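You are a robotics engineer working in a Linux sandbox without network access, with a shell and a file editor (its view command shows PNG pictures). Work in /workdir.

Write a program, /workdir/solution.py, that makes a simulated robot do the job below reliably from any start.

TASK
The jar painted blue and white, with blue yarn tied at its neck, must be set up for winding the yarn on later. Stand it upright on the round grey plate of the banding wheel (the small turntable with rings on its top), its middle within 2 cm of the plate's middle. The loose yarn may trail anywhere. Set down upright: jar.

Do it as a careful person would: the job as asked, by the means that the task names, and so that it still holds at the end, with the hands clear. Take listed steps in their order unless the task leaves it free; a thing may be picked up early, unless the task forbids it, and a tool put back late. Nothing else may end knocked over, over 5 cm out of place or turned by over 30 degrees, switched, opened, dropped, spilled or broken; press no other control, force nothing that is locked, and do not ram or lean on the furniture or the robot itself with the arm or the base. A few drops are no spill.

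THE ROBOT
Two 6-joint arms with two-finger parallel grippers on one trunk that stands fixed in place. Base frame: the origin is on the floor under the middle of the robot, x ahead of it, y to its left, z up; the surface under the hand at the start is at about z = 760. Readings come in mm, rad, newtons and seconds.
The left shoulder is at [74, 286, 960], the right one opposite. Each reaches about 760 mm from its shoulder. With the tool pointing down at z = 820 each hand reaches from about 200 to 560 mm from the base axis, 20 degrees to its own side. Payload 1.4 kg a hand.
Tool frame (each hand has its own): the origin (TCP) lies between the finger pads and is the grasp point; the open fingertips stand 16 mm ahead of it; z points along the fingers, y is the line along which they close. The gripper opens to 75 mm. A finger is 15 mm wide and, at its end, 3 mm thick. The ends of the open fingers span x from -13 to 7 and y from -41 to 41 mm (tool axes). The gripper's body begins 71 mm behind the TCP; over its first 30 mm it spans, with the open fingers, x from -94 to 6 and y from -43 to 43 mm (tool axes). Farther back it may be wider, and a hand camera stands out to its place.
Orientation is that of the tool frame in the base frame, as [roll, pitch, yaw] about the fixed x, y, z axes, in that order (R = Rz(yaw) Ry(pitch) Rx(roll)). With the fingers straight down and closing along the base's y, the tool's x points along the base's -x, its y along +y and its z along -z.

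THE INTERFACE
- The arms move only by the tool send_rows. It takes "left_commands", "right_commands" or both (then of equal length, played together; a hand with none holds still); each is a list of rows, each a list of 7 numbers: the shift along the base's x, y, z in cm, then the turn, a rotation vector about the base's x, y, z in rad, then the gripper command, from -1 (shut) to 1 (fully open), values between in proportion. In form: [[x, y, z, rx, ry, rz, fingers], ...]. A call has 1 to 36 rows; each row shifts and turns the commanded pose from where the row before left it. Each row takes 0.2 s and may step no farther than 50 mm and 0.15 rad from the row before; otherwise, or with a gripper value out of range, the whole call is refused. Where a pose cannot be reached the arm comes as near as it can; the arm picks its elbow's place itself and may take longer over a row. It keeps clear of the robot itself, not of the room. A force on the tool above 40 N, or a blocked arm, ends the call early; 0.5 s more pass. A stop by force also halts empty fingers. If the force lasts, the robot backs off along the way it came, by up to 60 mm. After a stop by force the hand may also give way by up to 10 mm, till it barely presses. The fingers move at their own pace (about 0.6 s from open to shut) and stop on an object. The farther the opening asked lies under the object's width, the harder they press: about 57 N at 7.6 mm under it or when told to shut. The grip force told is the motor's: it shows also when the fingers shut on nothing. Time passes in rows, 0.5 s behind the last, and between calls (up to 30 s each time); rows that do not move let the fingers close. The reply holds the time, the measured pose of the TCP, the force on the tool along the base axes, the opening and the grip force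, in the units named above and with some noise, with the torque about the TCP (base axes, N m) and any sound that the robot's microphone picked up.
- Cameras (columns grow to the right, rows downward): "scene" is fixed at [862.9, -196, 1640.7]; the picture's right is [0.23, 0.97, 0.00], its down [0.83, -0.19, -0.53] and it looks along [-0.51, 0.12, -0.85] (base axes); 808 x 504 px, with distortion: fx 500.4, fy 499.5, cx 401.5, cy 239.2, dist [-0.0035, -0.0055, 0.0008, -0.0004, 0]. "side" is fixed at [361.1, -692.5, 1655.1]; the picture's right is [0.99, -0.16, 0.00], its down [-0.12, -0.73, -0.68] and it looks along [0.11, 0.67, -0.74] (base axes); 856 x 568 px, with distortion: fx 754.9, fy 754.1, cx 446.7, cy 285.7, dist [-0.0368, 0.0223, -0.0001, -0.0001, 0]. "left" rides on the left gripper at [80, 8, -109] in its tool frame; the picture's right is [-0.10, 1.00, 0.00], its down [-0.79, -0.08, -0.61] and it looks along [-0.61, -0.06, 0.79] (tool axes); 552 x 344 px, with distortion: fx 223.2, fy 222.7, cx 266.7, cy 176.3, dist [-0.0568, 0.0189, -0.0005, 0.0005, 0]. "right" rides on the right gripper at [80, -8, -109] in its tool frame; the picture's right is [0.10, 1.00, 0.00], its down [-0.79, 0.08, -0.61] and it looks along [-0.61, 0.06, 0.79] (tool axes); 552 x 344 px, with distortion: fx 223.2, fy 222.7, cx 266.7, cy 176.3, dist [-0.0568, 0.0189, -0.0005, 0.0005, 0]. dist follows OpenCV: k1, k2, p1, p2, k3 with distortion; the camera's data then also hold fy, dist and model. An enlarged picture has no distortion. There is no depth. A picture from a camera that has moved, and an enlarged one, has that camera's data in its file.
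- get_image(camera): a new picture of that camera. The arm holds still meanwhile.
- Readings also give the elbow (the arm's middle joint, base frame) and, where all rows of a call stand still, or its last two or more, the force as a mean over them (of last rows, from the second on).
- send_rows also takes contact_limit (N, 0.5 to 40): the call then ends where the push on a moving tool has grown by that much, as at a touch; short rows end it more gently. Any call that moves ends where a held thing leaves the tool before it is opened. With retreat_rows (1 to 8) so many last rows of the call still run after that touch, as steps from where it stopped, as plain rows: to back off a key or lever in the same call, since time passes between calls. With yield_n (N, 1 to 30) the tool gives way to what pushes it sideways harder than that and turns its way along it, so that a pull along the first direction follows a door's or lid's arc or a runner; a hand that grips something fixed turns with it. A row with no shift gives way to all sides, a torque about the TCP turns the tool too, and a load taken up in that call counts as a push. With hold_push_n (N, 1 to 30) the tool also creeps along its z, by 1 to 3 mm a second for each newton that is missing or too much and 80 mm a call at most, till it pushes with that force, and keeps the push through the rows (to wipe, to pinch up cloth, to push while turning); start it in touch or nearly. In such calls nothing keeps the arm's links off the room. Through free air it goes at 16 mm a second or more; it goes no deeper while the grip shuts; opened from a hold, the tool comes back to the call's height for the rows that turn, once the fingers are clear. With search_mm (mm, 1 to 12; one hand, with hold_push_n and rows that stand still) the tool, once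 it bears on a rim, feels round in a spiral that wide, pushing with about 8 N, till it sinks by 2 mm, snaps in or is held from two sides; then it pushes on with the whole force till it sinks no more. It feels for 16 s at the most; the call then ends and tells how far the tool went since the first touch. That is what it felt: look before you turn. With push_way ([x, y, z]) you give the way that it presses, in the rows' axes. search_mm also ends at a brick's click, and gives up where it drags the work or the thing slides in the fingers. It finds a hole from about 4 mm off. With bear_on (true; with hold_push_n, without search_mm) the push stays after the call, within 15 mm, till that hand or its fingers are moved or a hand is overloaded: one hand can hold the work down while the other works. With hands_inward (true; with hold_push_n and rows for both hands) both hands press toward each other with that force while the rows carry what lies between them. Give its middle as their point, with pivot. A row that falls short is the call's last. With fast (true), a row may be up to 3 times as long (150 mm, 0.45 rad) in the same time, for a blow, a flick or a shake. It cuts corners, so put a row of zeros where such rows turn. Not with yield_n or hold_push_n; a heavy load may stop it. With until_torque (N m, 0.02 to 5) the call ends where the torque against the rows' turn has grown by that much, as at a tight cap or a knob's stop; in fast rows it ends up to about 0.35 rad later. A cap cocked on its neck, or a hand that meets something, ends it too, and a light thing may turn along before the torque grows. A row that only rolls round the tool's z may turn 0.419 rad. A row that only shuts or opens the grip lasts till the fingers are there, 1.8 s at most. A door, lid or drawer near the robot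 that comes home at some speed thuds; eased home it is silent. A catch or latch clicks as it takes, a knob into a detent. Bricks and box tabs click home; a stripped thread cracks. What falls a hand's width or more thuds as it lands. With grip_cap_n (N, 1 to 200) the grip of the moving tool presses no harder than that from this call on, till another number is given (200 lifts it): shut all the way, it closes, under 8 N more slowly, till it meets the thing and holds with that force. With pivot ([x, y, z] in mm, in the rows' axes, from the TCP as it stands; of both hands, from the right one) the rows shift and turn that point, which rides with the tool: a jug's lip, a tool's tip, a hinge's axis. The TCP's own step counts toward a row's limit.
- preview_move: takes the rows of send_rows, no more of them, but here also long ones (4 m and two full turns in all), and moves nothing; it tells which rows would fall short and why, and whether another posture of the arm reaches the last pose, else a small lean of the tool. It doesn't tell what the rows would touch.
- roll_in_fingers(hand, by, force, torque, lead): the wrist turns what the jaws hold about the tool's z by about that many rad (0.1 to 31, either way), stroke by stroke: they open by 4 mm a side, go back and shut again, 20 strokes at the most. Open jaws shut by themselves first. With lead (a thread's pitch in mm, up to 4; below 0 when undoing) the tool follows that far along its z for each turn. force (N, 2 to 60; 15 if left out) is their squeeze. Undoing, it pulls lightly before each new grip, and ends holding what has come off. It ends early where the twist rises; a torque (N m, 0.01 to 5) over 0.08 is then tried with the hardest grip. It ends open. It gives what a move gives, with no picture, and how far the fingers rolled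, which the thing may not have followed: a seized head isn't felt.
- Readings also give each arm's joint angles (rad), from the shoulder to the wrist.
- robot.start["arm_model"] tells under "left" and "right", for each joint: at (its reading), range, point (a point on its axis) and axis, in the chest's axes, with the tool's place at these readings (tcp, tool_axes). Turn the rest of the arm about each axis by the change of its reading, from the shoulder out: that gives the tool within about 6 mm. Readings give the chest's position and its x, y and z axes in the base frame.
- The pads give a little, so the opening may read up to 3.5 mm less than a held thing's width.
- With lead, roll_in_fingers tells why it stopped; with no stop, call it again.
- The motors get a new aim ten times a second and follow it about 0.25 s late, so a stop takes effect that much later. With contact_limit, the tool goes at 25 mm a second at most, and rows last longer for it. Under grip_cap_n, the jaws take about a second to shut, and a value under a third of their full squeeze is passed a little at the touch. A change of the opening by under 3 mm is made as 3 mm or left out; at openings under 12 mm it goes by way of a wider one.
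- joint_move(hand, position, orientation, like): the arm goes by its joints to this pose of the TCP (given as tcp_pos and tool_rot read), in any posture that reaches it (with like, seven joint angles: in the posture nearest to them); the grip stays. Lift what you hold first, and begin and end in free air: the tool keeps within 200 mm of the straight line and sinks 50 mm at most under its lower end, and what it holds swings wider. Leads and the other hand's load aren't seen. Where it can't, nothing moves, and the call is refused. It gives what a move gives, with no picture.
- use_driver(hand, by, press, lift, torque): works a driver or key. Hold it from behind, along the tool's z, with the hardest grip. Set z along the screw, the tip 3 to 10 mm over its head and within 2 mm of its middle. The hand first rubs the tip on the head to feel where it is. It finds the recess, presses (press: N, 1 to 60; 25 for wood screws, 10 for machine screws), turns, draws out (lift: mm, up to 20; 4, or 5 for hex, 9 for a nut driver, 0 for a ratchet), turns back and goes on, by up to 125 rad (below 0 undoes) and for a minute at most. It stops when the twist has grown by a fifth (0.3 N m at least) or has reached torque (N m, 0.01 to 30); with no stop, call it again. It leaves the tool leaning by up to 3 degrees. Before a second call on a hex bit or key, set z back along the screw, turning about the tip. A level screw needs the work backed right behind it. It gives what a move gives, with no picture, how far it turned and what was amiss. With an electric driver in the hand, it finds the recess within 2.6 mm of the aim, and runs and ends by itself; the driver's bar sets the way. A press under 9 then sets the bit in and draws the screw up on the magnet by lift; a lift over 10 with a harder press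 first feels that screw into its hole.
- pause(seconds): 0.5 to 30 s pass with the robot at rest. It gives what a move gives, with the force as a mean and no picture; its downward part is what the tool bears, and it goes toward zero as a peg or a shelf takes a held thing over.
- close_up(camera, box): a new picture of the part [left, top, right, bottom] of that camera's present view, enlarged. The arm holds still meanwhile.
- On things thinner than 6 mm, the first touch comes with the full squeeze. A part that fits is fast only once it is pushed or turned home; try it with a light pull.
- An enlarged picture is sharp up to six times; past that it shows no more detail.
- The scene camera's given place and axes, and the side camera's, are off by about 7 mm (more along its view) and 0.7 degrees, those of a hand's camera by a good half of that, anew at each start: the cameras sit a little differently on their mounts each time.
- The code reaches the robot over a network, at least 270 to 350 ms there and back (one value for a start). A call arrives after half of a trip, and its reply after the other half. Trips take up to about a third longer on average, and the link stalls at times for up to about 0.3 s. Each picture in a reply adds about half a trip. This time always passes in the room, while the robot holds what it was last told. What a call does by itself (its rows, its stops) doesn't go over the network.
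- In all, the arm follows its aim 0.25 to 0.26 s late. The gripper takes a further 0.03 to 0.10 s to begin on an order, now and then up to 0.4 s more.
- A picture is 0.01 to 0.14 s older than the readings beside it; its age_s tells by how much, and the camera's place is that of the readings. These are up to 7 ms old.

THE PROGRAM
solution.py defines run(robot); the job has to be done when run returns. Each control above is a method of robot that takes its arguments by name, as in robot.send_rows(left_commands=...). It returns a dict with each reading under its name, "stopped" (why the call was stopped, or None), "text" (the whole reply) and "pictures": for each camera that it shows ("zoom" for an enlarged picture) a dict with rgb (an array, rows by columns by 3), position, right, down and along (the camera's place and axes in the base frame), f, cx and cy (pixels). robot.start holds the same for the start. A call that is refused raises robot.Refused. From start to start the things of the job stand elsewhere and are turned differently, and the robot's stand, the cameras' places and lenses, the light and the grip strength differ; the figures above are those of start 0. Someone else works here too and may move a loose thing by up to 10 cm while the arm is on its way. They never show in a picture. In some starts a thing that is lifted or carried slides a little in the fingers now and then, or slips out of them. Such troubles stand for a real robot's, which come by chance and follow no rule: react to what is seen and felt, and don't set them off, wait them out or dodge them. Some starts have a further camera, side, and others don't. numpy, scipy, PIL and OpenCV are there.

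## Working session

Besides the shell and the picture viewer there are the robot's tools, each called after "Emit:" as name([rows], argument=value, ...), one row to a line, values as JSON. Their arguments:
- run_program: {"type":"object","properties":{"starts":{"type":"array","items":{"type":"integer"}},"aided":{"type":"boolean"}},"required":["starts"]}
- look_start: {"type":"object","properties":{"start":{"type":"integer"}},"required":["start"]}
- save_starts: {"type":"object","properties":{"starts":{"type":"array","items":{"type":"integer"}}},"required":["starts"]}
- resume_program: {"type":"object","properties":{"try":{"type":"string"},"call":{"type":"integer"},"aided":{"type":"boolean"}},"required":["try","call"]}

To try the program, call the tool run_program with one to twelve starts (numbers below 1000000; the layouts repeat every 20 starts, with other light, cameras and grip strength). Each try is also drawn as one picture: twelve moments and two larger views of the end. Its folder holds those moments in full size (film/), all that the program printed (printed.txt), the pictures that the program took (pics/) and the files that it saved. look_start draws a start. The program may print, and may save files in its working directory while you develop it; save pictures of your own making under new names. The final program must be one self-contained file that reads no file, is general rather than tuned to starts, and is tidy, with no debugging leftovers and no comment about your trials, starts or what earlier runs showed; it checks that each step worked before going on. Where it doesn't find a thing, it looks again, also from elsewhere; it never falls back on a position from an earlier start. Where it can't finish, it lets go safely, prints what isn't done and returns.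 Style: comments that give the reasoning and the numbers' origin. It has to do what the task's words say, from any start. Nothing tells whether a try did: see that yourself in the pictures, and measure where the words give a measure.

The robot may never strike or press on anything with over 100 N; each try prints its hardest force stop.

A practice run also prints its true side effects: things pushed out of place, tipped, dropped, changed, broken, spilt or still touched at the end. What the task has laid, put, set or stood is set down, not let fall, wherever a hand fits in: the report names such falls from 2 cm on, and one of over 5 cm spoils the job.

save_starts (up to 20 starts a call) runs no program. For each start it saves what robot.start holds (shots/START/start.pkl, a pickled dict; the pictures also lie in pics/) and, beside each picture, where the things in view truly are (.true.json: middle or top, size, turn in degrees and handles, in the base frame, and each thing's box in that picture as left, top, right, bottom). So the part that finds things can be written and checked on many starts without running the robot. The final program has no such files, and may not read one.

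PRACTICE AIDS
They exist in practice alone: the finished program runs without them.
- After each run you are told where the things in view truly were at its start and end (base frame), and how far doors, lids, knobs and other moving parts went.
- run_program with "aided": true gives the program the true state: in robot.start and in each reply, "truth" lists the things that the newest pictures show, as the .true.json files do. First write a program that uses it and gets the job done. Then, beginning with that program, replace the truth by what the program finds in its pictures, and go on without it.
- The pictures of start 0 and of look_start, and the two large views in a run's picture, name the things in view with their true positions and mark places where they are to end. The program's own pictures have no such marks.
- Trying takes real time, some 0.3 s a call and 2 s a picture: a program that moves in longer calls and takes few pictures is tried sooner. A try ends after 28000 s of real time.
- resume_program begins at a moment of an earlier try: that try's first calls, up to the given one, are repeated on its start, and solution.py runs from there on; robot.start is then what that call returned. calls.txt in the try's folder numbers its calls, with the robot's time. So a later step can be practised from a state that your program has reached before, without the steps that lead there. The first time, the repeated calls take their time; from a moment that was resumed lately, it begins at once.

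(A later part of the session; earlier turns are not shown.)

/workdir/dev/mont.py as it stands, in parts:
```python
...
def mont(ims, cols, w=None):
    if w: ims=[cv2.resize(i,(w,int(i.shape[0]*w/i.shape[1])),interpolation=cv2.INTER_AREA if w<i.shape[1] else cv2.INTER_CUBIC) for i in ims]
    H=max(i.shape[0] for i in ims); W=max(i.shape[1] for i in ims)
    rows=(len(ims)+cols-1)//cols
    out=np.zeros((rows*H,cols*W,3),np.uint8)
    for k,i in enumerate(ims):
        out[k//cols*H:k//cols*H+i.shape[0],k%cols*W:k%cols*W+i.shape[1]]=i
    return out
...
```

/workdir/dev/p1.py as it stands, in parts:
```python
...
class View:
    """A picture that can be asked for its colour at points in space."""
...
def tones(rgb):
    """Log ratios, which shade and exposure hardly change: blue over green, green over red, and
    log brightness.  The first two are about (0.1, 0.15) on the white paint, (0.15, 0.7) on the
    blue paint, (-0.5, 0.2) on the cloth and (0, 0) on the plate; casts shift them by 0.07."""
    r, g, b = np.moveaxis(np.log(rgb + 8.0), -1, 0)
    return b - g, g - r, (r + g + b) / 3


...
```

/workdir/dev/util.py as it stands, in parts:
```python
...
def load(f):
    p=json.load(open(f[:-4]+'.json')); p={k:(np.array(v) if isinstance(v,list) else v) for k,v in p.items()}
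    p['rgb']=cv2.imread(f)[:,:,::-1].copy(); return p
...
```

```bash
cd /workdir; cat dev/p2.py; echo ------; cat dev/p3.py; echo -----; cat dev/p3x.py; echo ----; cat dev/showlog.py dev/util.py dev/mont.py
```

```text
# ---------------------------------------------------------------- the arms

def tool_axes(toward, lean, up=UP):
    """Fingers that point along a heading, `lean` off straight down, and close level."""
    y = unit(np.cross(up, level(toward)))
    z = np.sin(lean) * np.cross(y, up) - np.cos(lean) * up
    return np.column_stack([np.cross(y, z), y, z])


class Arm:
    def __init__(self, robot, name):
        self.robot, self.name = robot, name
        self.reading = robot.start
        self.grip = 1.0
        self.mount, self.mount_clarity = np.zeros(3), 0.0
        model = robot.start["arm_model"][name]
        chest, origin = np.array(robot.start["chest axes"]), robot.start["chest position"]
        moving = np.diff(model["range"])[:, 0] > 0
        self.rest, self.range = np.array(model["at"])[moving], np.array(model["range"])[moving]
        self.joint_points = np.array(model["point"])[moving] @ chest + origin
        self.joint_axes = unit(np.array(model["axis"])[moving] @ chest)
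        self.rest_tcp = model["tcp"] @ chest + origin
        self.rest_axes = (model["tool_axes"] @ chest).T
        self.base = self.joint_points[0]

    @property
    def tcp(self):
        return np.array(self.reading[self.name + "_tcp_pos"])

    @property
    def axes(self):
        return Rotation.from_euler("xyz", self.reading[self.name + "_tool_rot"]).as_matrix()

    @property
    def width(self):
        return self.reading[self.name + "_width"]

    def toward(self, point):
        return heading(point - self.base)

    def reaches(self, tcp, axes, spare=0.0):
        """Whether the joints can take this pose, even if it lay `spare` farther out."""
        goal = tcp + spare * level(self.toward(tcp))

        def miss(joints):
            at, turned = self.rest_tcp, self.rest_axes
            turns = turn(self.joint_axes * (joints - self.rest)[:, None])
            for point, rotation in zip(self.joint_points[::-1], turns[::-1]):
                at, turned = point + rotation @ (at - point), rotation @ turned
            return np.r_[at - goal, 200 * Rotation.from_matrix(turned @ axes.T).as_rotvec()]

        low, high = self.range[:, 0] + 0.05, self.range[:, 1] - 0.05
        fit = least_squares(miss, np.clip(self.rest, low + 0.1, high - 0.1), bounds=(low, high))
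        return np.linalg.norm(fit.fun) < 0.5

    def send(self, rows, **options):
        commands = [[*(np.asarray(row[:3]) / 10), *row[3:], self.grip] for row in rows]
        commands = np.array(commands, float).tolist()
        self.reading = self.robot.send_rows(**{self.name + "_commands": commands}, **options)
        return self.reading["stopped"]

    def move(self, tcp, axes=None, pace=30.0, **options):
        """Go straight toward a pose, easing in and out; `pace` is the longest row."""
        shift = tcp - self.tcp
        twist = np.zeros(3)
        if axes is not None:
            twist = Rotation.from_matrix(axes @ self.axes.T).as_rotvec()
        need = max(np.linalg.norm(shift) / pace, np.linalg.norm(twist) / (pace / 300))
        count = int(np.clip(np.ceil(need * np.pi / 2), 1, 35))
        shares = -np.diff(np.cos(np.linspace(0, np.pi, count + 1))) / 2
        rows = [*np.outer(shares, np.r_[shift, twist]), np.zeros(6)]
        return self.send(rows, **options)

    def settle(self, tcp, axes, within=1.5, pace=30.0):
        """Friction leaves the soft joints some 5 mm short, so ask again for what is missing."""
        for _ in range(4):
            stopped = self.move(tcp, axes, pace)
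            if stopped or np.linalg.norm(tcp - self.tcp) < within:
                break
        return stopped

    def set_grip(self, grip, **options):
        self.grip = grip
        self.send([np.zeros(6)] * 3, **options)
------


# ---------------------------------------------------------------- the job (first trial)
TABLE = grid(np.arange(200, 1000, 6.0), np.arange(-600, 600, 6.0), [TABLE_Z])
import pickle
LOG = []
TIP_CORNER = np.array([6.0, 0, 16])
np.set_printoptions(precision=1, suppress=True, linewidth=200)


def grasp_pose(arm, jar, lean):
    up = jar.axes[:, 2]
    axes = tool_axes(arm.toward(jar.at), lean, up)
    past = np.interp(lean / DEG, [55, 85], [5, 14])
    return jar.point(SHOULDER + 2.5) + past * np.cross(axes[:, 1], up) - axes @ TIP_CORNER, axes


def zoom(robot, name, view, points, shift=0.0):
    uv = view.project(points)
    size = view.rgb.shape[1::-1]
    low, high = np.clip(uv.min(0), 0, size), np.clip(uv.max(0), 0, size)
    rep = robot.close_up(camera=name, box=[int(v) for v in (*low, *high)])
    tr(rep)
    return View(rep["pictures"]["zoom"], shift)


def tr(rep):
    for t in rep.get('truth', []):
        if t['name'] == 'leaf-patterned jar':
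            print('      truth', t['centre'], t['tilt'], t['foot_top_z'], t['yaw'], [x['top'] for x in rep['truth'] if 'top' in x], [x['now'] for x in rep['truth'] if x['name']=='banding wheel head'])


def box(jar):
    return jar.at + grid([-60, 60], [-60, 60], [-10, 145])


def hand_look(arm, jar):
    pic = dict(arm.robot.start['pictures'][arm.name])
    A0 = Rotation.from_euler('xyz', arm.robot.start[arm.name + '_tool_rot']).as_matrix()
    pic['position'] = arm.tcp + arm.axes @ A0.T @ (pic['position'] - arm.robot.start[arm.name + '_tcp_pos'])
    for k in ('right', 'down', 'along'): pic[k] = arm.axes @ A0.T @ pic[k]
    v = zoom(arm.robot, arm.name, View(pic), jar.at + grid([-10, 10], [-65, 65], [-10, 150]), arm.axes @ arm.mount)
    r = np.arange(-25, 26, 5.0)
    fit = fit_outline(v, JAR, jar, jar, (15, 15, 3 * DEG, 5 * DEG), (12, 9, 6, 4, 3, 2))
    if fit.support < 0.5:
        print('   weak', fit.support, fit.at)
        fit = max(fit, JAR.find(v, jar.at + grid(r, r, r), (30, 20, 4 * DEG), 1), key=lambda p: p.support)
    LOG.append((v.picture, v.eye, jar.at, jar.axes, fit.at, fit.axes, fit.support, arm.tcp, arm.axes)); pickle.dump(LOG, open('log.pkl', 'wb'))
    print('   hand look', fit.at, 'neck', fit.point(128), 'axis', fit.axes[:2, 2] / DEG, 'sup %.2f' % fit.support, 'in tool', (fit.point(128) - arm.tcp) @ arm.axes, 'w', arm.width, 't', arm.reading['time'])
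    return fit


def run(robot):
    scene = View(robot.start["pictures"]["scene"])
    jar = JAR.find(scene, TABLE, (50, 7, DEG))
    plate = PLATE.find(scene, TABLE + PLATE_HEIGHT * UP, (50, 7, DEG))
    print(jar.at, jar.support, plate.at, plate.support)
    jar.at[2] = TABLE_Z; jar.axes = np.eye(3)
    arms = [Arm(robot, n) for n in ("left", "right")]
    plans = []
    for arm in arms:
        for lean in np.arange(55, 91, 2.5) * DEG:
            if arm.reaches(*grasp_pose(arm, jar, lean), 12) and arm.reaches(*grasp_pose(arm, Pose(plate.at + 25 * UP, np.eye(3)), lean), 12):
                plans.append((lean, flat_distance(arm.base, jar.at), arm)); break
    lean, _, arm = min(plans, key=lambda p: p[:2])
    other = arms[arm is arms[0]]
    print(arm.name, lean / DEG)
    if abs(other.tcp[1]) < 400:
        other.move(np.array([250, np.sign(other.base[1]) * 470, 1020]))
    arm.mount, c = mount_error(View(robot.start['pictures'][arm.name]), arm.tcp, arm.axes); print('mount', arm.mount, c)
    A = tool_axes(arm.toward(jar.at), 35 * DEG)
    for back in range(150, 400, 20):
        p = jar.at + 240 * UP - back * level(arm.toward(jar.at))
        if arm.reaches(p, A, 15): break
    print(arm.move(p, A), arm.tcp - p)
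    rep = robot.get_image(camera=arm.name); tr(rep)
    print('mount', mount_error(View(rep['pictures'][arm.name]), arm.tcp, arm.axes))
    v = View(rep['pictures'][arm.name], arm.axes @ arm.mount)
    jar = JAR.find(v, np.concatenate([TABLE + dz * UP for dz in (-30, -15, 0, 15, 30)]), (50, 20, 4 * DEG)); print('full', jar.at, jar.support)
    jar = hand_look(arm, jar)
    for back, rise in ((90, 22), (45, 5), (0, 0), (0, 0)):
        p, A = grasp_pose(arm, jar, lean)
        p = p - back * np.cross(A[:, 1], UP) + rise * UP
        print('to', back, arm.settle(p, A, 1.0 if back < 50 else 4, 30 if back > 50 else 10), arm.tcp - p)
        jar = hand_look(arm, jar)
        if jar.support < 0.3: return
    arm.set_grip(-1); print('closed', arm.width, arm.reading[arm.name + '_gripper_force'])
    jar = hand_look(arm, jar)
    zoom(robot, 'scene', scene, box(jar))
    z0, A = arm.tcp[2], arm.axes
    held = Pose((jar.at - arm.tcp) @ A, A.T @ jar.axes)
    now = lambda: Pose(arm.tcp + arm.axes @ held.at, arm.axes @ held.axes)
    away = unit((jar.at - plate.at) * [1, 1, 0])
    for dz in (25, 85):
        print('lift', arm.move(np.r_[arm.tcp[:2] + 4 * away[:2], z0 + dz], A, 15), arm.tcp, arm.reading[arm.name + '_wrist_force'])
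        hand_look(arm, now())
    A = turn((arm.toward(plate.at) - arm.toward(jar.at)) * UP) @ A
    p = np.r_[plate.at[:2], z0 + 85]
    print('carry', arm.move(p, A, 25), arm.tcp - p)
    hand_look(arm, now())
    for dz in (85, 72, 68):
        p[2] = z0 + dz
        arm.settle(p, A, 2, 10)
        v = zoom(robot, 'scene', scene, plate.at + grid([-90, 90], [-90, 90], [0, 160]))
        r = np.arange(-30, 31, 5.0)
        pl = PLATE.find(v, plate.at + grid(r, r, [0]), (30, 5, .7 * DEG), 1)
        j = JAR.find(v, pl.at + grid(r, r, [arm.tcp[2] - z0 - 60]), (30, 4, 4 * DEG), 1)
        print('  scene: plate', pl.at, '%.2f' % pl.support, 'jar', j.at - pl.at, '%.2f' % j.support, 'axis', j.axes[:2, 2] / DEG, 'dz', arm.tcp[2] - z0 - 60)
        if j.support > 0.3: p[:2] = arm.tcp[:2] - (j.at - pl.at)[:2]
    for k in range(9):
        arm.send([[0, 0, -2.5, 0, 0, 0], np.zeros(6), np.zeros(6)])
        print('down', arm.tcp - [*p[:2], z0 + 60], arm.reading[arm.name + '_mean force'], arm.width)
    hand_look(arm, now())
    arm.set_grip(1); print('open', arm.tcp - [*p[:2], z0 + 60])
    j = now()
    arm.move(arm.tcp - 60 * arm.axes[:, 2] + 10 * UP, None, 15)
    hand_look(arm, j)
    zoom(robot, 'scene', scene, plate.at + grid([-90, 90], [-90, 90], [0, 160]))
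-----


# ---------------------------------------------------------------- the job (first trial)
TABLE = grid(np.arange(200, 1000, 6.0), np.arange(-600, 600, 6.0), [TABLE_Z])
import pickle
LOG = []
TIP_CORNER = np.array([6.0, 0, 16])
np.set_printoptions(precision=1, suppress=True, linewidth=200)


def grasp_pose(arm, jar, lean):
    up = jar.axes[:, 2]
    axes = tool_axes(arm.toward(jar.at), lean, up)
    past = np.interp(lean / DEG, [55, 85], [5, 14])
    return jar.point(SHOULDER + 2.5) + past * np.cross(axes[:, 1], up) - axes @ TIP_CORNER, axes


def zoom(robot, name, view, points, shift=0.0):
    uv = view.project(points)
    size = view.rgb.shape[1::-1]
    low, high = np.clip(uv.min(0), 0, size), np.clip(uv.max(0), 0, size)
    rep = robot.close_up(camera=name, box=[int(v) for v in (*low, *high)])
    tr(rep)
    return View(rep["pictures"]["zoom"], shift)


def tr(rep):
    for t in rep.get('truth', []):
        if t['name'] == 'leaf-patterned jar':
            print('      truth', t['centre'], t['tilt'], t['foot_top_z'], t['yaw'], [x['top'] for x in rep['truth'] if 'top' in x], [x['now'] for x in rep['truth'] if x['name']=='banding wheel head'])


def box(jar):
    return jar.at + grid([-60, 60], [-60, 60], [-10, 145])


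def hand_look(arm, jar):
    pic = dict(arm.robot.start['pictures'][arm.name])
    A0 = Rotation.from_euler('xyz', arm.robot.start[arm.name + '_tool_rot']).as_matrix()
    pic['position'] = arm.tcp + arm.axes @ A0.T @ (pic['position'] - arm.robot.start[arm.name + '_tcp_pos'])
    for k in ('right', 'down', 'along'): pic[k] = arm.axes @ A0.T @ pic[k]
    v = zoom(arm.robot, arm.name, View(pic), jar.at + grid([-10, 10], [-65, 65], [-10, 150]), arm.axes @ arm.mount)
    r = np.arange(-25, 26, 5.0)
    fit = fit_outline(v, JAR, jar, jar, (15, 15, 3 * DEG, 5 * DEG), (12, 9, 6, 4, 3, 2))
    if fit.support < 0.5:
        print('   weak', fit.support, fit.at)
        fit = max(fit, JAR.find(v, jar.at + grid(r, r, r), (30, 20, 4 * DEG), 1), key=lambda p: p.support)
    LOG.append((v.picture, v.eye, jar.at, jar.axes, fit.at, fit.axes, fit.support, arm.tcp, arm.axes)); pickle.dump(LOG, open('log.pkl', 'wb'))
    print('   hand look', fit.at, 'neck', fit.point(128), 'axis', fit.axes[:2, 2] / DEG, 'sup %.2f' % fit.support, 'in tool', (fit.point(128) - arm.tcp) @ arm.axes, 'w', arm.width, 't', arm.reading['time'])
    return fit


def run(robot):
    scene = View(robot.start["pictures"]["scene"])
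    jar = JAR.find(scene, TABLE, (50, 7, DEG))
    plate = PLATE.find(scene, TABLE + PLATE_HEIGHT * UP, (50, 7, DEG))
    print(jar.at, jar.support, plate.at, plate.support)
    jar.at[2] = TABLE_Z; jar.axes = np.eye(3)
    arms = [Arm(robot, n) for n in ("left", "right")]
    plans = []
    for arm in arms:
        for lean in np.arange(55, 91, 2.5) * DEG:
            if arm.reaches(*grasp_pose(arm, jar, lean), 12) and arm.reaches(*grasp_pose(arm, Pose(plate.at + 25 * UP, np.eye(3)), lean), 12):
                plans.append((lean, flat_distance(arm.base, jar.at), arm)); break
    lean, _, arm = min(plans, key=lambda p: p[:2])
    other = arms[arm is arms[0]]
    print(arm.name, lean / DEG)
    if abs(other.tcp[1]) < 400:
        other.move(np.array([250, np.sign(other.base[1]) * 470, 1020]))
    arm.mount, c = mount_error(View(robot.start['pictures'][arm.name]), arm.tcp, arm.axes); print('mount', arm.mount, c)
    A = tool_axes(arm.toward(jar.at), 35 * DEG)
    for back in range(150, 400, 20):
        p = jar.at + 240 * UP - back * level(arm.toward(jar.at))
        if arm.reaches(p, A, 15): break
    print(arm.move(p, A), arm.tcp - p)
    rep = robot.get_image(camera=arm.name); tr(rep)
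    print('mount', mount_error(View(rep['pictures'][arm.name]), arm.tcp, arm.axes))
    v = View(rep['pictures'][arm.name], arm.axes @ arm.mount)
    jar = JAR.find(v, np.concatenate([TABLE + dz * UP for dz in (-30, -15, 0, 15, 30)]), (50, 20, 4 * DEG)); print('full', jar.at, jar.support)
    jar = hand_look(arm, jar)
    jar.axes = turn(heading(jar.axes[:, 0]) * UP)
    for back, rise in ((90, 22), (45, 14), (0, 14)):
        p, A = grasp_pose(arm, Pose(jar.point(128) - 128 * UP, np.eye(3)), lean)
        p = p - back * np.cross(A[:, 1], UP) + rise * UP
        print('to', back, arm.settle(p, A, 1.0 if back < 50 else 4, 30 if back > 50 else 10), arm.tcp - p)
        j = hand_look(arm, jar)
        if back: jar = j
    for rise in (12, 10, 8, 6, 4, 2, 0, -2):
        p, A = grasp_pose(arm, Pose(jar.point(128) - 128 * UP, np.eye(3)), lean)
        arm.settle(p + rise * UP, A, 1.0, 10)
        arm.set_grip(-1); print('closed', rise, arm.tcp - p, 'corner z', (arm.tcp + arm.axes @ TIP_CORNER)[2], arm.width, arm.reading[arm.name + '_gripper_force'])
        hand_look(arm, jar)
        arm.set_grip(1)
----
from util import *; from p1 import *; import pickle
ims=[]
sel=[int(x) for x in sys.argv[1].split(',')]
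for r in sys.argv[2:]:
    L=pickle.load(open(f'runs/{r}/log.pkl','rb'))
    for k in sel:
        if k>=len(L): ims.append(np.zeros((344,552,3),np.uint8)); continue
        pic,eye,a0,A0,a,A,sup,tcp,TA=L[k]; v=View(pic,eye-pic['position'])
        im=draw(v,JAR,Pose(a,A))[::-1,::-1].copy(); cv2.putText(im,f'{r} {k} {sup:.2f}',(5,18),0,0.6,(0,255,255),2); ims.append(im)
cv2.imwrite('dev/m1.png',mont(ims,len(sel),min(552,1950//len(sel))))
import sys,json,glob,cv2,numpy as np
sys.path.insert(0,'dev'); from mont import mont
np.set_printoptions(precision=1,suppress=True,linewidth=200)
def load(f):
    p=json.load(open(f[:-4]+'.json')); p={k:(np.array(v) if isinstance(v,list) else v) for k,v in p.items()}
    p['rgb']=cv2.imread(f)[:,:,::-1].copy(); return p
def draw(view,model,pose,im=None,col=(0,0,255)):
    if im is None: im=view.picture['rgb'][:,:,::-1].copy()
    P=model.edges((view.eye-pose.at)@pose.axes)[0]
    for u in view.project(P@pose.axes.T+pose.at):
        if np.isfinite(u).all() and abs(u).max()<1e4: cv2.circle(im,tuple(np.round(u).astype(int)),1,col,-1)
    return im
import sys, cv2, numpy as np
def mont(ims, cols, w=None):
    if w: ims=[cv2.resize(i,(w,int(i.shape[0]*w/i.shape[1])),interpolation=cv2.INTER_AREA if w<i.shape[1] else cv2.INTER_CUBIC) for i in ims]
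    H=max(i.shape[0] for i in ims); W=max(i.shape[1] for i in ims)
    rows=(len(ims)+cols-1)//cols
    out=np.zeros((rows*H,cols*W,3),np.uint8)
    for k,i in enumerate(ims):
        out[k//cols*H:k//cols*H+i.shape[0],k%cols*W:k%cols*W+i.shape[1]]=i
    return out
if __name__=='__main__':
    out,cols,w=sys.argv[1],int(sys.argv[2]),int(sys.argv[3])
    ims=[]
    for f in sys.argv[4:]:
        im=cv2.imread(f)
        if im is None: continue
        cv2.putText(im,f[-32:],(5,18),0,0.55,(0,0,255),2)
        ims.append(im)
    cv2.imwrite(out,mont(ims,cols,w or None))
```

```bash
cd /workdir; cat runs/008_start1/printed.txt | cut -c1-220 | head -90; ls runs/008_start1 runs/008_start1/pics | head -80; python dev/showlog.py "0,1,2,3" 008_start1 008_start0
```

```text
[747.6 -89.8 761.5] 0.8465346534653465 [501.1 190.2 827.5] 0.7041666666666667
right 65.0
mount [0.  2.8 0.2] 0.7059871919693486
None [-0.4 -2.3  4.1]
      truth [763.0, -89.0, 827.0] 0 [760.0, 895.0] 55.0 [[516.0, 191.0, 820.0]] []
mount (array([0.2, 2.4, 1.7]), 0.8270200298678491)
full [775.4 -83.  772.4] 0.930327868852459
      truth [763.0, -89.0, 827.0] 0 [760.0, 895.0] 55.0 [[516.0, 191.0, 820.0]] []
   hand look [773.6 -83.5 774.3] neck [767.3 -82.4 902.2] axis [-2.8  0.5] sup 0.76 in tool [-97.5   3.1 194.4] w 75.0 t 11.0
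to 90 None [-0.2  0.3 -0.3]
      truth [763.0, -89.0, 827.0] 0 [760.0, 895.0] 55.0 [[516.0, 191.0, 820.0]] []
   hand look [766.8 -86.1 774.1] neck [760.8 -84.6 901.9] axis [-2.7  0.7] sup 0.79 in tool [-7.4  2.3 86.4] w 75.0 t 16.9
to 45 None [-0.4  0.3 -0.7]
      truth [763.0, -89.0, 827.0] 0 [760.0, 895.0] 55.0 [[516.0, 191.0, 820.0]] [-0.0]
   hand look [765.8 -85.3 773.4] neck [761.  -83.  901.3] axis [-2.1  1. ] sup 0.75 in tool [-1.7  0.9 54.4] w 75.0 t 22.3
to 0 None [-1.9  0.   4.1]
      truth [763.0, -89.0, 827.0] 0 [760.0, 895.0] 55.0 [[516.0, 191.0, 820.0]] []
   weak 0.39106145251396646 [773.9 -84.2 785. ]
   hand look [776.2 -79.6 797. ] neck [766.6 -81.1 924.6] axis [-4.3 -0.6] sup 0.67 in tool [-2.4 -0.3 11.7] w 75.0 t 29.1
closed 12 [-3.2 -0.4 13.9] corner z 910.8512198641681 66.0 53.4
      truth [762.0, -87.0, 828.0] 0 [760.0, 895.0] 55.0 [[516.0, 191.0, 820.0]] []
   hand look [773.7 -81.6 773.6] neck [766.  -80.7 901.4] axis [-3.4  0.4] sup 0.75 in tool [14.4  0.1 20.3] w 66.0 t 36.3
closed 10 [-2.8 -2.2 10.3] corner z 907.2029430210266 62.7 54.3
      truth [763.0, -88.0, 828.0] 0 [760.0, 895.0] 55.0 [[516.0, 191.0, 820.0]] []
   weak 0.39779005524861877 [771.7 -82.9 771.5]
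   hand look [764.6 -83.7 774.7] neck [760.  -81.7 902.6] axis [-2.1  0.9] sup 0.77 in tool [12.4  2.9 13. ] w 62.7 t 44.5
closed 8 [-4.1 -1.2  3. ] corner z 899.7002624294335 65.2 53.8
      truth [763.0, -89.0, 828.0] 1 [760.0, 896.0] 55.0 [[516.0, 191.0, 820.0]] []
   hand look [763.5 -88.3 779. ] neck [760.8 -84.3 907. ] axis [-1.2  1.8] sup 0.55 in tool [ 1.2 -1.2  9.2] w 65.2 t 53.3
closed 6 [-2.8 -0.8  3.9] corner z 900.694718963092 0.0 38.3
      truth [758.0, -77.0, 827.0] 0 [760.0, 895.0] 56.0 [[516.0, 191.0, 820.0]] []
   hand look [765.8 -71.2 779.7] neck [758.8 -68.7 907.5] axis [-3.1  1.1] sup 0.59 in tool [ 1.1 14.3 10.5] w 0.0 t 62.6
closed 4 [-3.4 -0.6  0.7] corner z 897.4828630104732 0.0 41.0
      truth [755.0, -85.0, 827.0] 0 [760.0, 895.0] 61.0 [[516.0, 191.0, 820.0]] [-0.0]
   hand look [763.1 -81.8 779.4] neck [755.4 -81.2 907.2] axis [-3.4  0.3] sup 0.57 in tool [1.2 2.9 3.4] w 0.0 t 75.9
closed 2 [-4.4 -3.5 -0.9] corner z 895.7411175571457 0.0 38.8
      truth [761.0, -86.0, 829.0] 1 [760.0, 897.0] 62.0 [[516.0, 191.0, 820.0]] []
   hand look [762.  -87.7 776.6] neck [759.3 -82.2 904.5] axis [-1.2  2.5] sup 0.57 in tool [-0.2  3.4  8.6] w 0.0 t 90.8
closed 0 [-1.4  0.5  9.3] corner z 906.3508186729557 2.9 54.1
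      truth [770.0, -115.0, 828.0] 1 [760.0, 896.0] 20.0 [[516.0, 191.0, 820.0]] []
   weak 0.24166666666666667 [774.1 -94.1 778. ]
   hand look [774.1 -94.1 778. ] neck [765.4 -91.3 905.7] axis [-3.9  1.2] sup 0.24 in tool [  8.6 -10.2  11.4] w 2.9 t 106.0
closed -2 [-6.2  2.4 -3.1] corner z 893.4750588485846 8.4 53.9
      truth [759.0, -123.0, 834.0] 10 [758.0, 909.0] 11.0 [[516.0, 191.0, 820.0]] [-0.0]
   weak 0.13333333333333333 [770.2 -89.8 778.8]
   hand look [ 772.2 -121.4  782.3] neck [ 774.8 -112.8  910. ] axis [1.2 3.9] sup 0.33 in tool [-10.8 -36.4  10.2] w 8.4 t 115.8
runs/008_start1:
calls.txt
film
film.png
log.pkl
pics
printed.txt
solution.py

runs/008_start1/pics:
000_left.json
000_left.png
000_right.json
000_right.png
000_scene.json
000_scene.png
000_side.json
000_side.png
005_right.json
005_right.png
006_zoom.json
006_zoom.png
010_zoom.json
010_zoom.png
015_zoom.json
015_zoom.png
021_zoom.json
021_zoom.png
028_zoom.json
028_zoom.png
037_zoom.json
037_zoom.png
045_zoom.json
045_zoom.png
054_zoom.json
054_zoom.png
063_zoom.json
063_zoom.png
072_zoom.json
072_zoom.png
081_zoom.json
081_zoom.png
089_zoom.json
089_zoom.png
```

View /workdir/dev/m1.png

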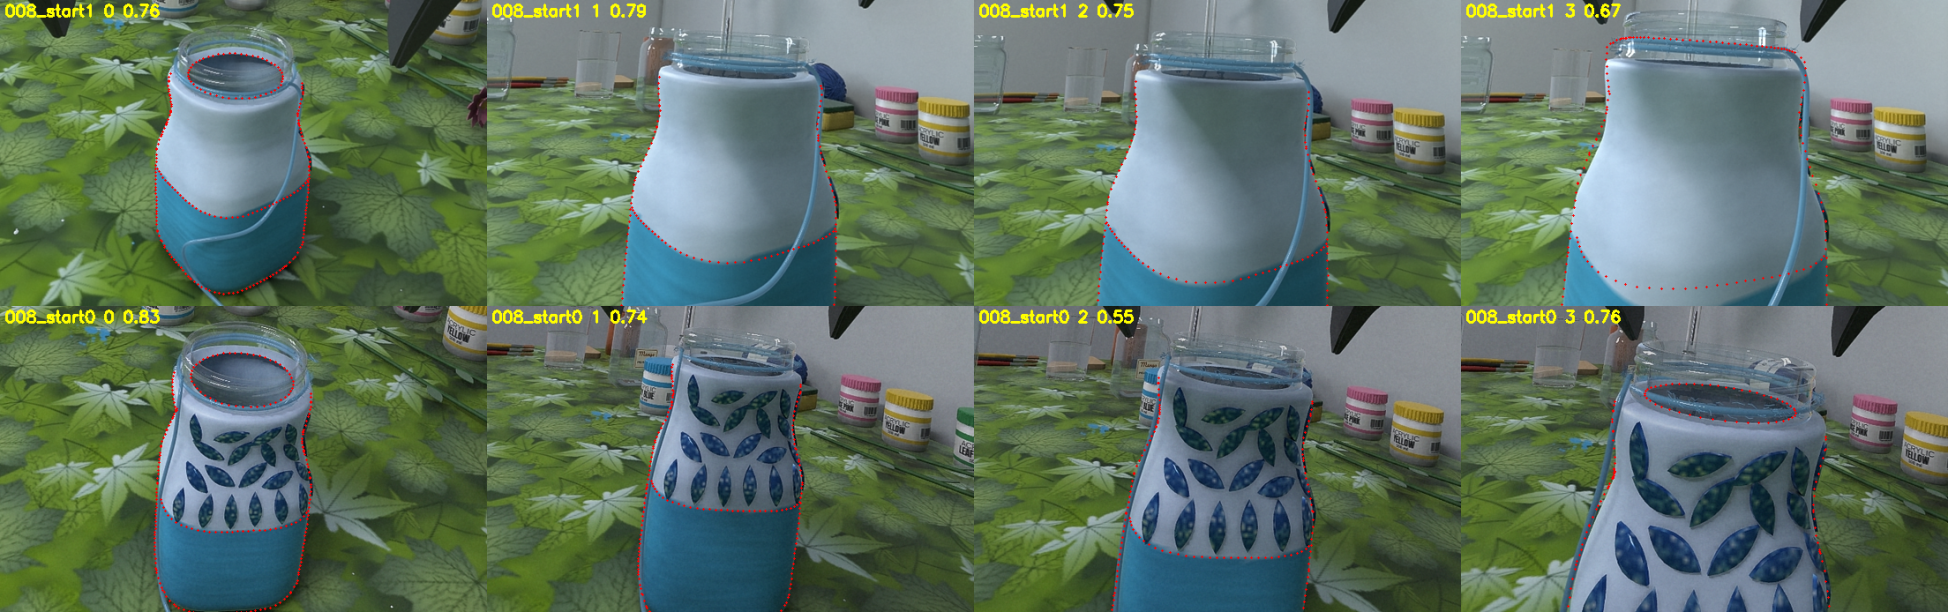

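```bash
cd /workdir; python dev/showlog.py "4,5,6" 008_start1; cp dev/m1.png dev/m2.png; python dev/showlog.py "7,8,9" 008_start1; python -c "
import cv2,numpy as np
cv2.imwrite('dev/m1.png',np.vstack([cv2.imread('dev/m2.png'),cv2.imread('dev/m1.png')]))"; python - <<'E'
import json
t=json.load(open('shots/1/pics/000_scene.true.json')) if __import__('os').path.exists('shots/1/pics/000_scene.true.json') else None
print(type(t))
for x in (t if isinstance(t,list) else t.get('things',t)):
    if 'jar' in str(x.get('name','')) and 'leaf' in x['name'] or 'wheel' in x['name']: print(x)
E
```

```text
<class 'dict'>
{'name': 'leaf-patterned jar', 'centre': [763.0, -89.0, 827.0], 'size': [81.0, 81.0, 135.0], 'yaw': 55.0, 'tilt': 0, 'foot_top_z': [760.0, 895.0], 'box': [393, 384, 482, 505]}
{'name': 'banding wheel', 'top': [516.0, 191.0, 820.0], 'size': [120.0, 120.0], 'yaw': -135.0}
```

View /workdir/dev/m1.png

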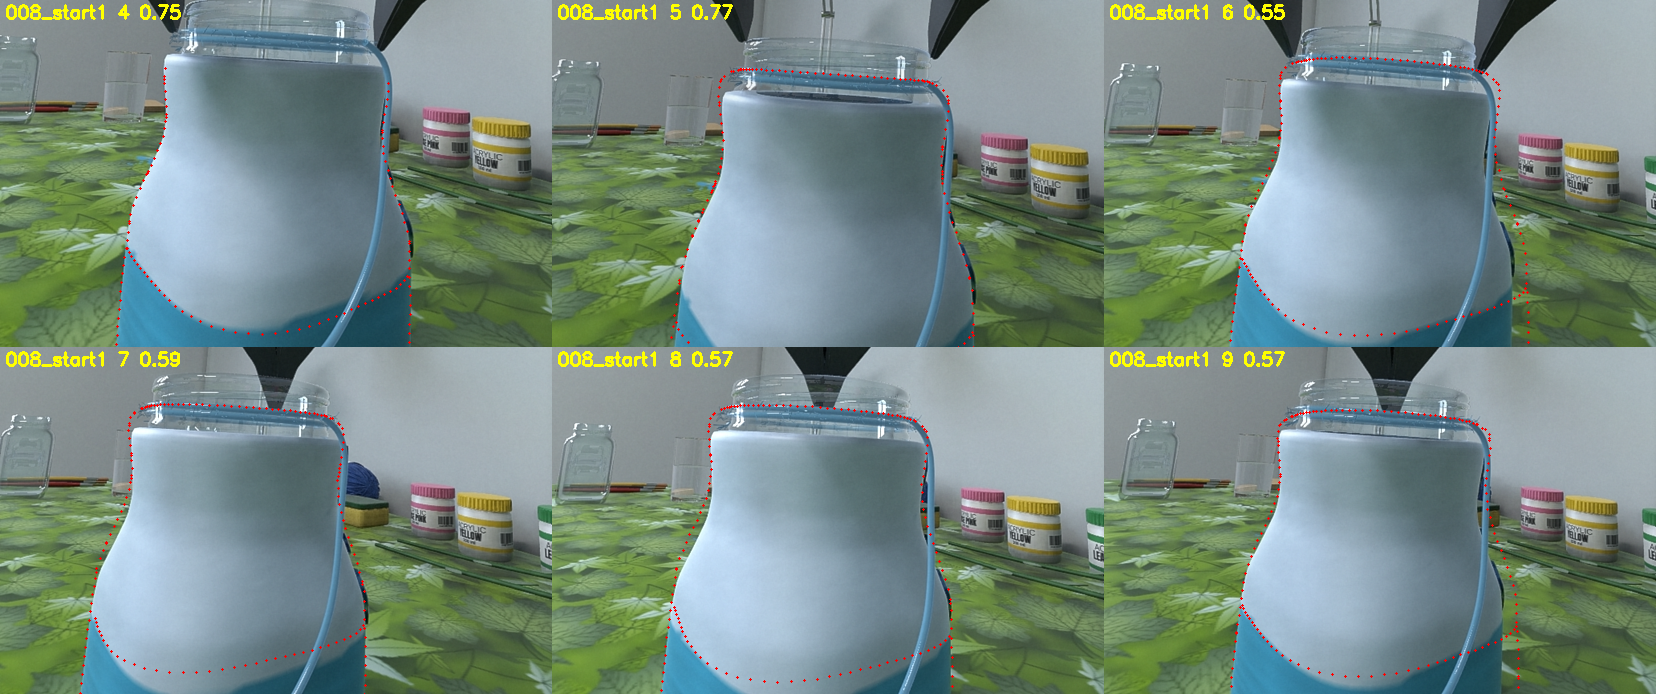

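View /workdir/runs/008_start1/film.png

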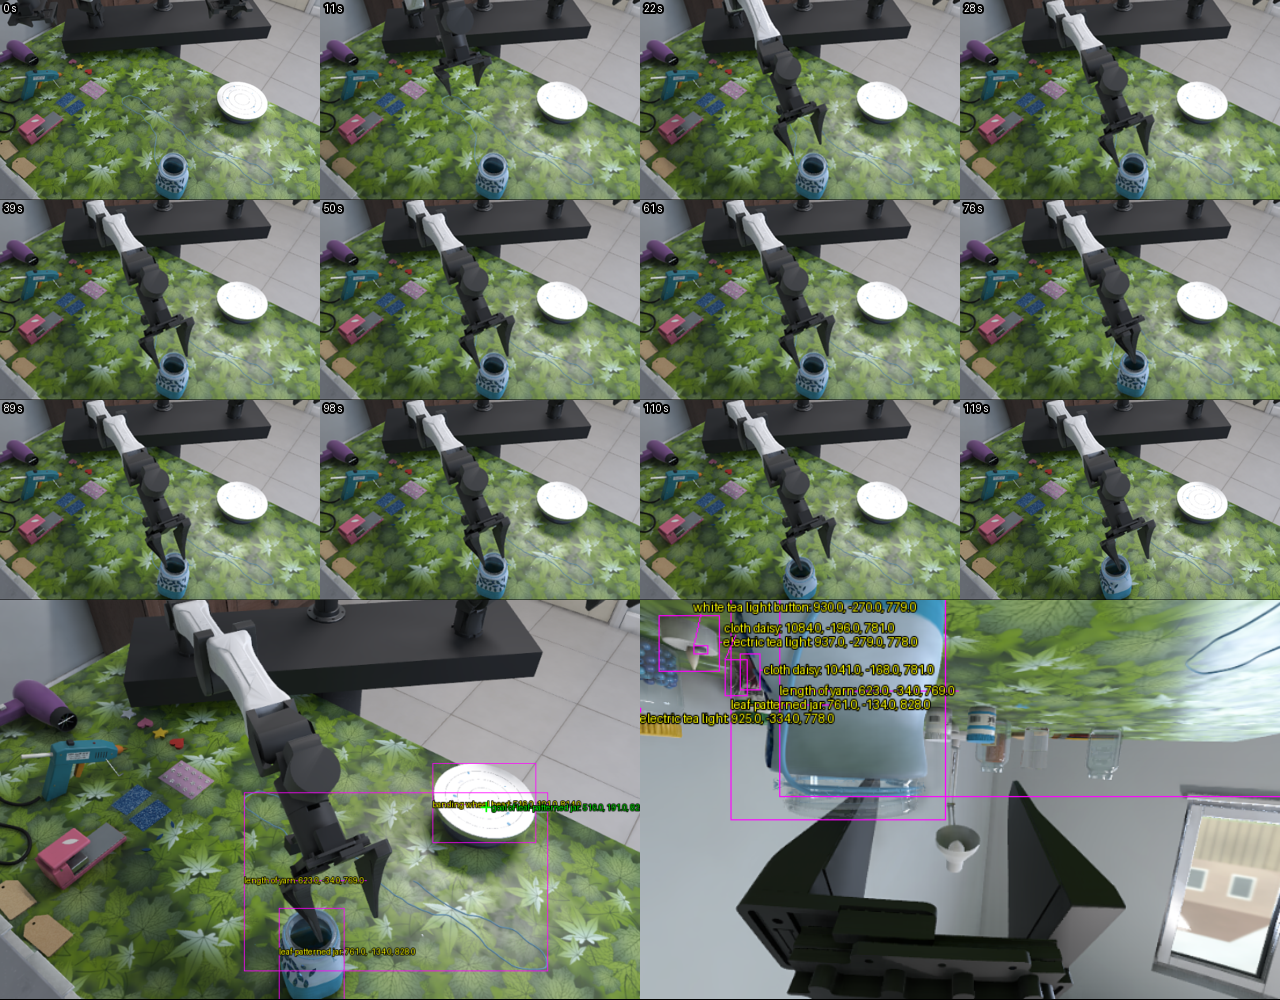

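```bash
cd /workdir; cat > dev/tn.py <<'E'
from util import *; from p1 import *; import pickle
ims=[]
for r,k in (('008_start1',6),('008_start1',2),('008_start0',3),('008_start0',2)):
    L=pickle.load(open(f'runs/{r}/log.pkl','rb')); pic=L[k][0]
    v=View(pic); b,t,l=tones(v.rgb)
    row=[pic['rgb'][:,:,::-1]]
    for x,lo,hi in ((b,-0.2,0.4),(t,-0.1,0.8)):
        row.append(cv2.applyColorMap(np.uint8(np.clip((x-lo)/(hi-lo),0,1)*255),cv2.COLORMAP_TURBO))
    ims+= [i[::-1,::-1].copy() for i in row]
bar=cv2.applyColorMap(np.tile(np.linspace(0,255,552*3).astype(np.uint8),(20,1)),cv2.COLORMAP_TURBO)
cv2.imwrite('dev/m1.png',np.vstack([mont(ims,3,552),bar]))
E
python dev/tn.py; python - <<'E'
import pickle,glob
for f in glob.glob('/workdir/runs/*/shots.pkl'):
    d=pickle.load(open(f,'rb')); print(f,len(d),type(d[0]), d[0].keys() if isinstance(d[0],dict) else [type(x) for x in d[0]])
E
```

```text
/workdir/runs/005_start1/shots.pkl 8 <class 'tuple'> [<class 'str'>, <class 'dict'>, <class 'NoneType'>, <class 'NoneType'>, <class 'dict'>]
/workdir/runs/005_start3/shots.pkl 8 <class 'tuple'> [<class 'str'>, <class 'dict'>, <class 'NoneType'>, <class 'NoneType'>, <class 'dict'>]
/workdir/runs/004_start0/shots.pkl 8 <class 'tuple'> [<class 'str'>, <class 'dict'>, <class 'numpy.ndarray'>, <class 'numpy.ndarray'>]
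/workdir/runs/005_start12/shots.pkl 8 <class 'tuple'> [<class 'str'>, <class 'dict'>, <class 'NoneType'>, <class 'NoneType'>, <class 'dict'>]
```

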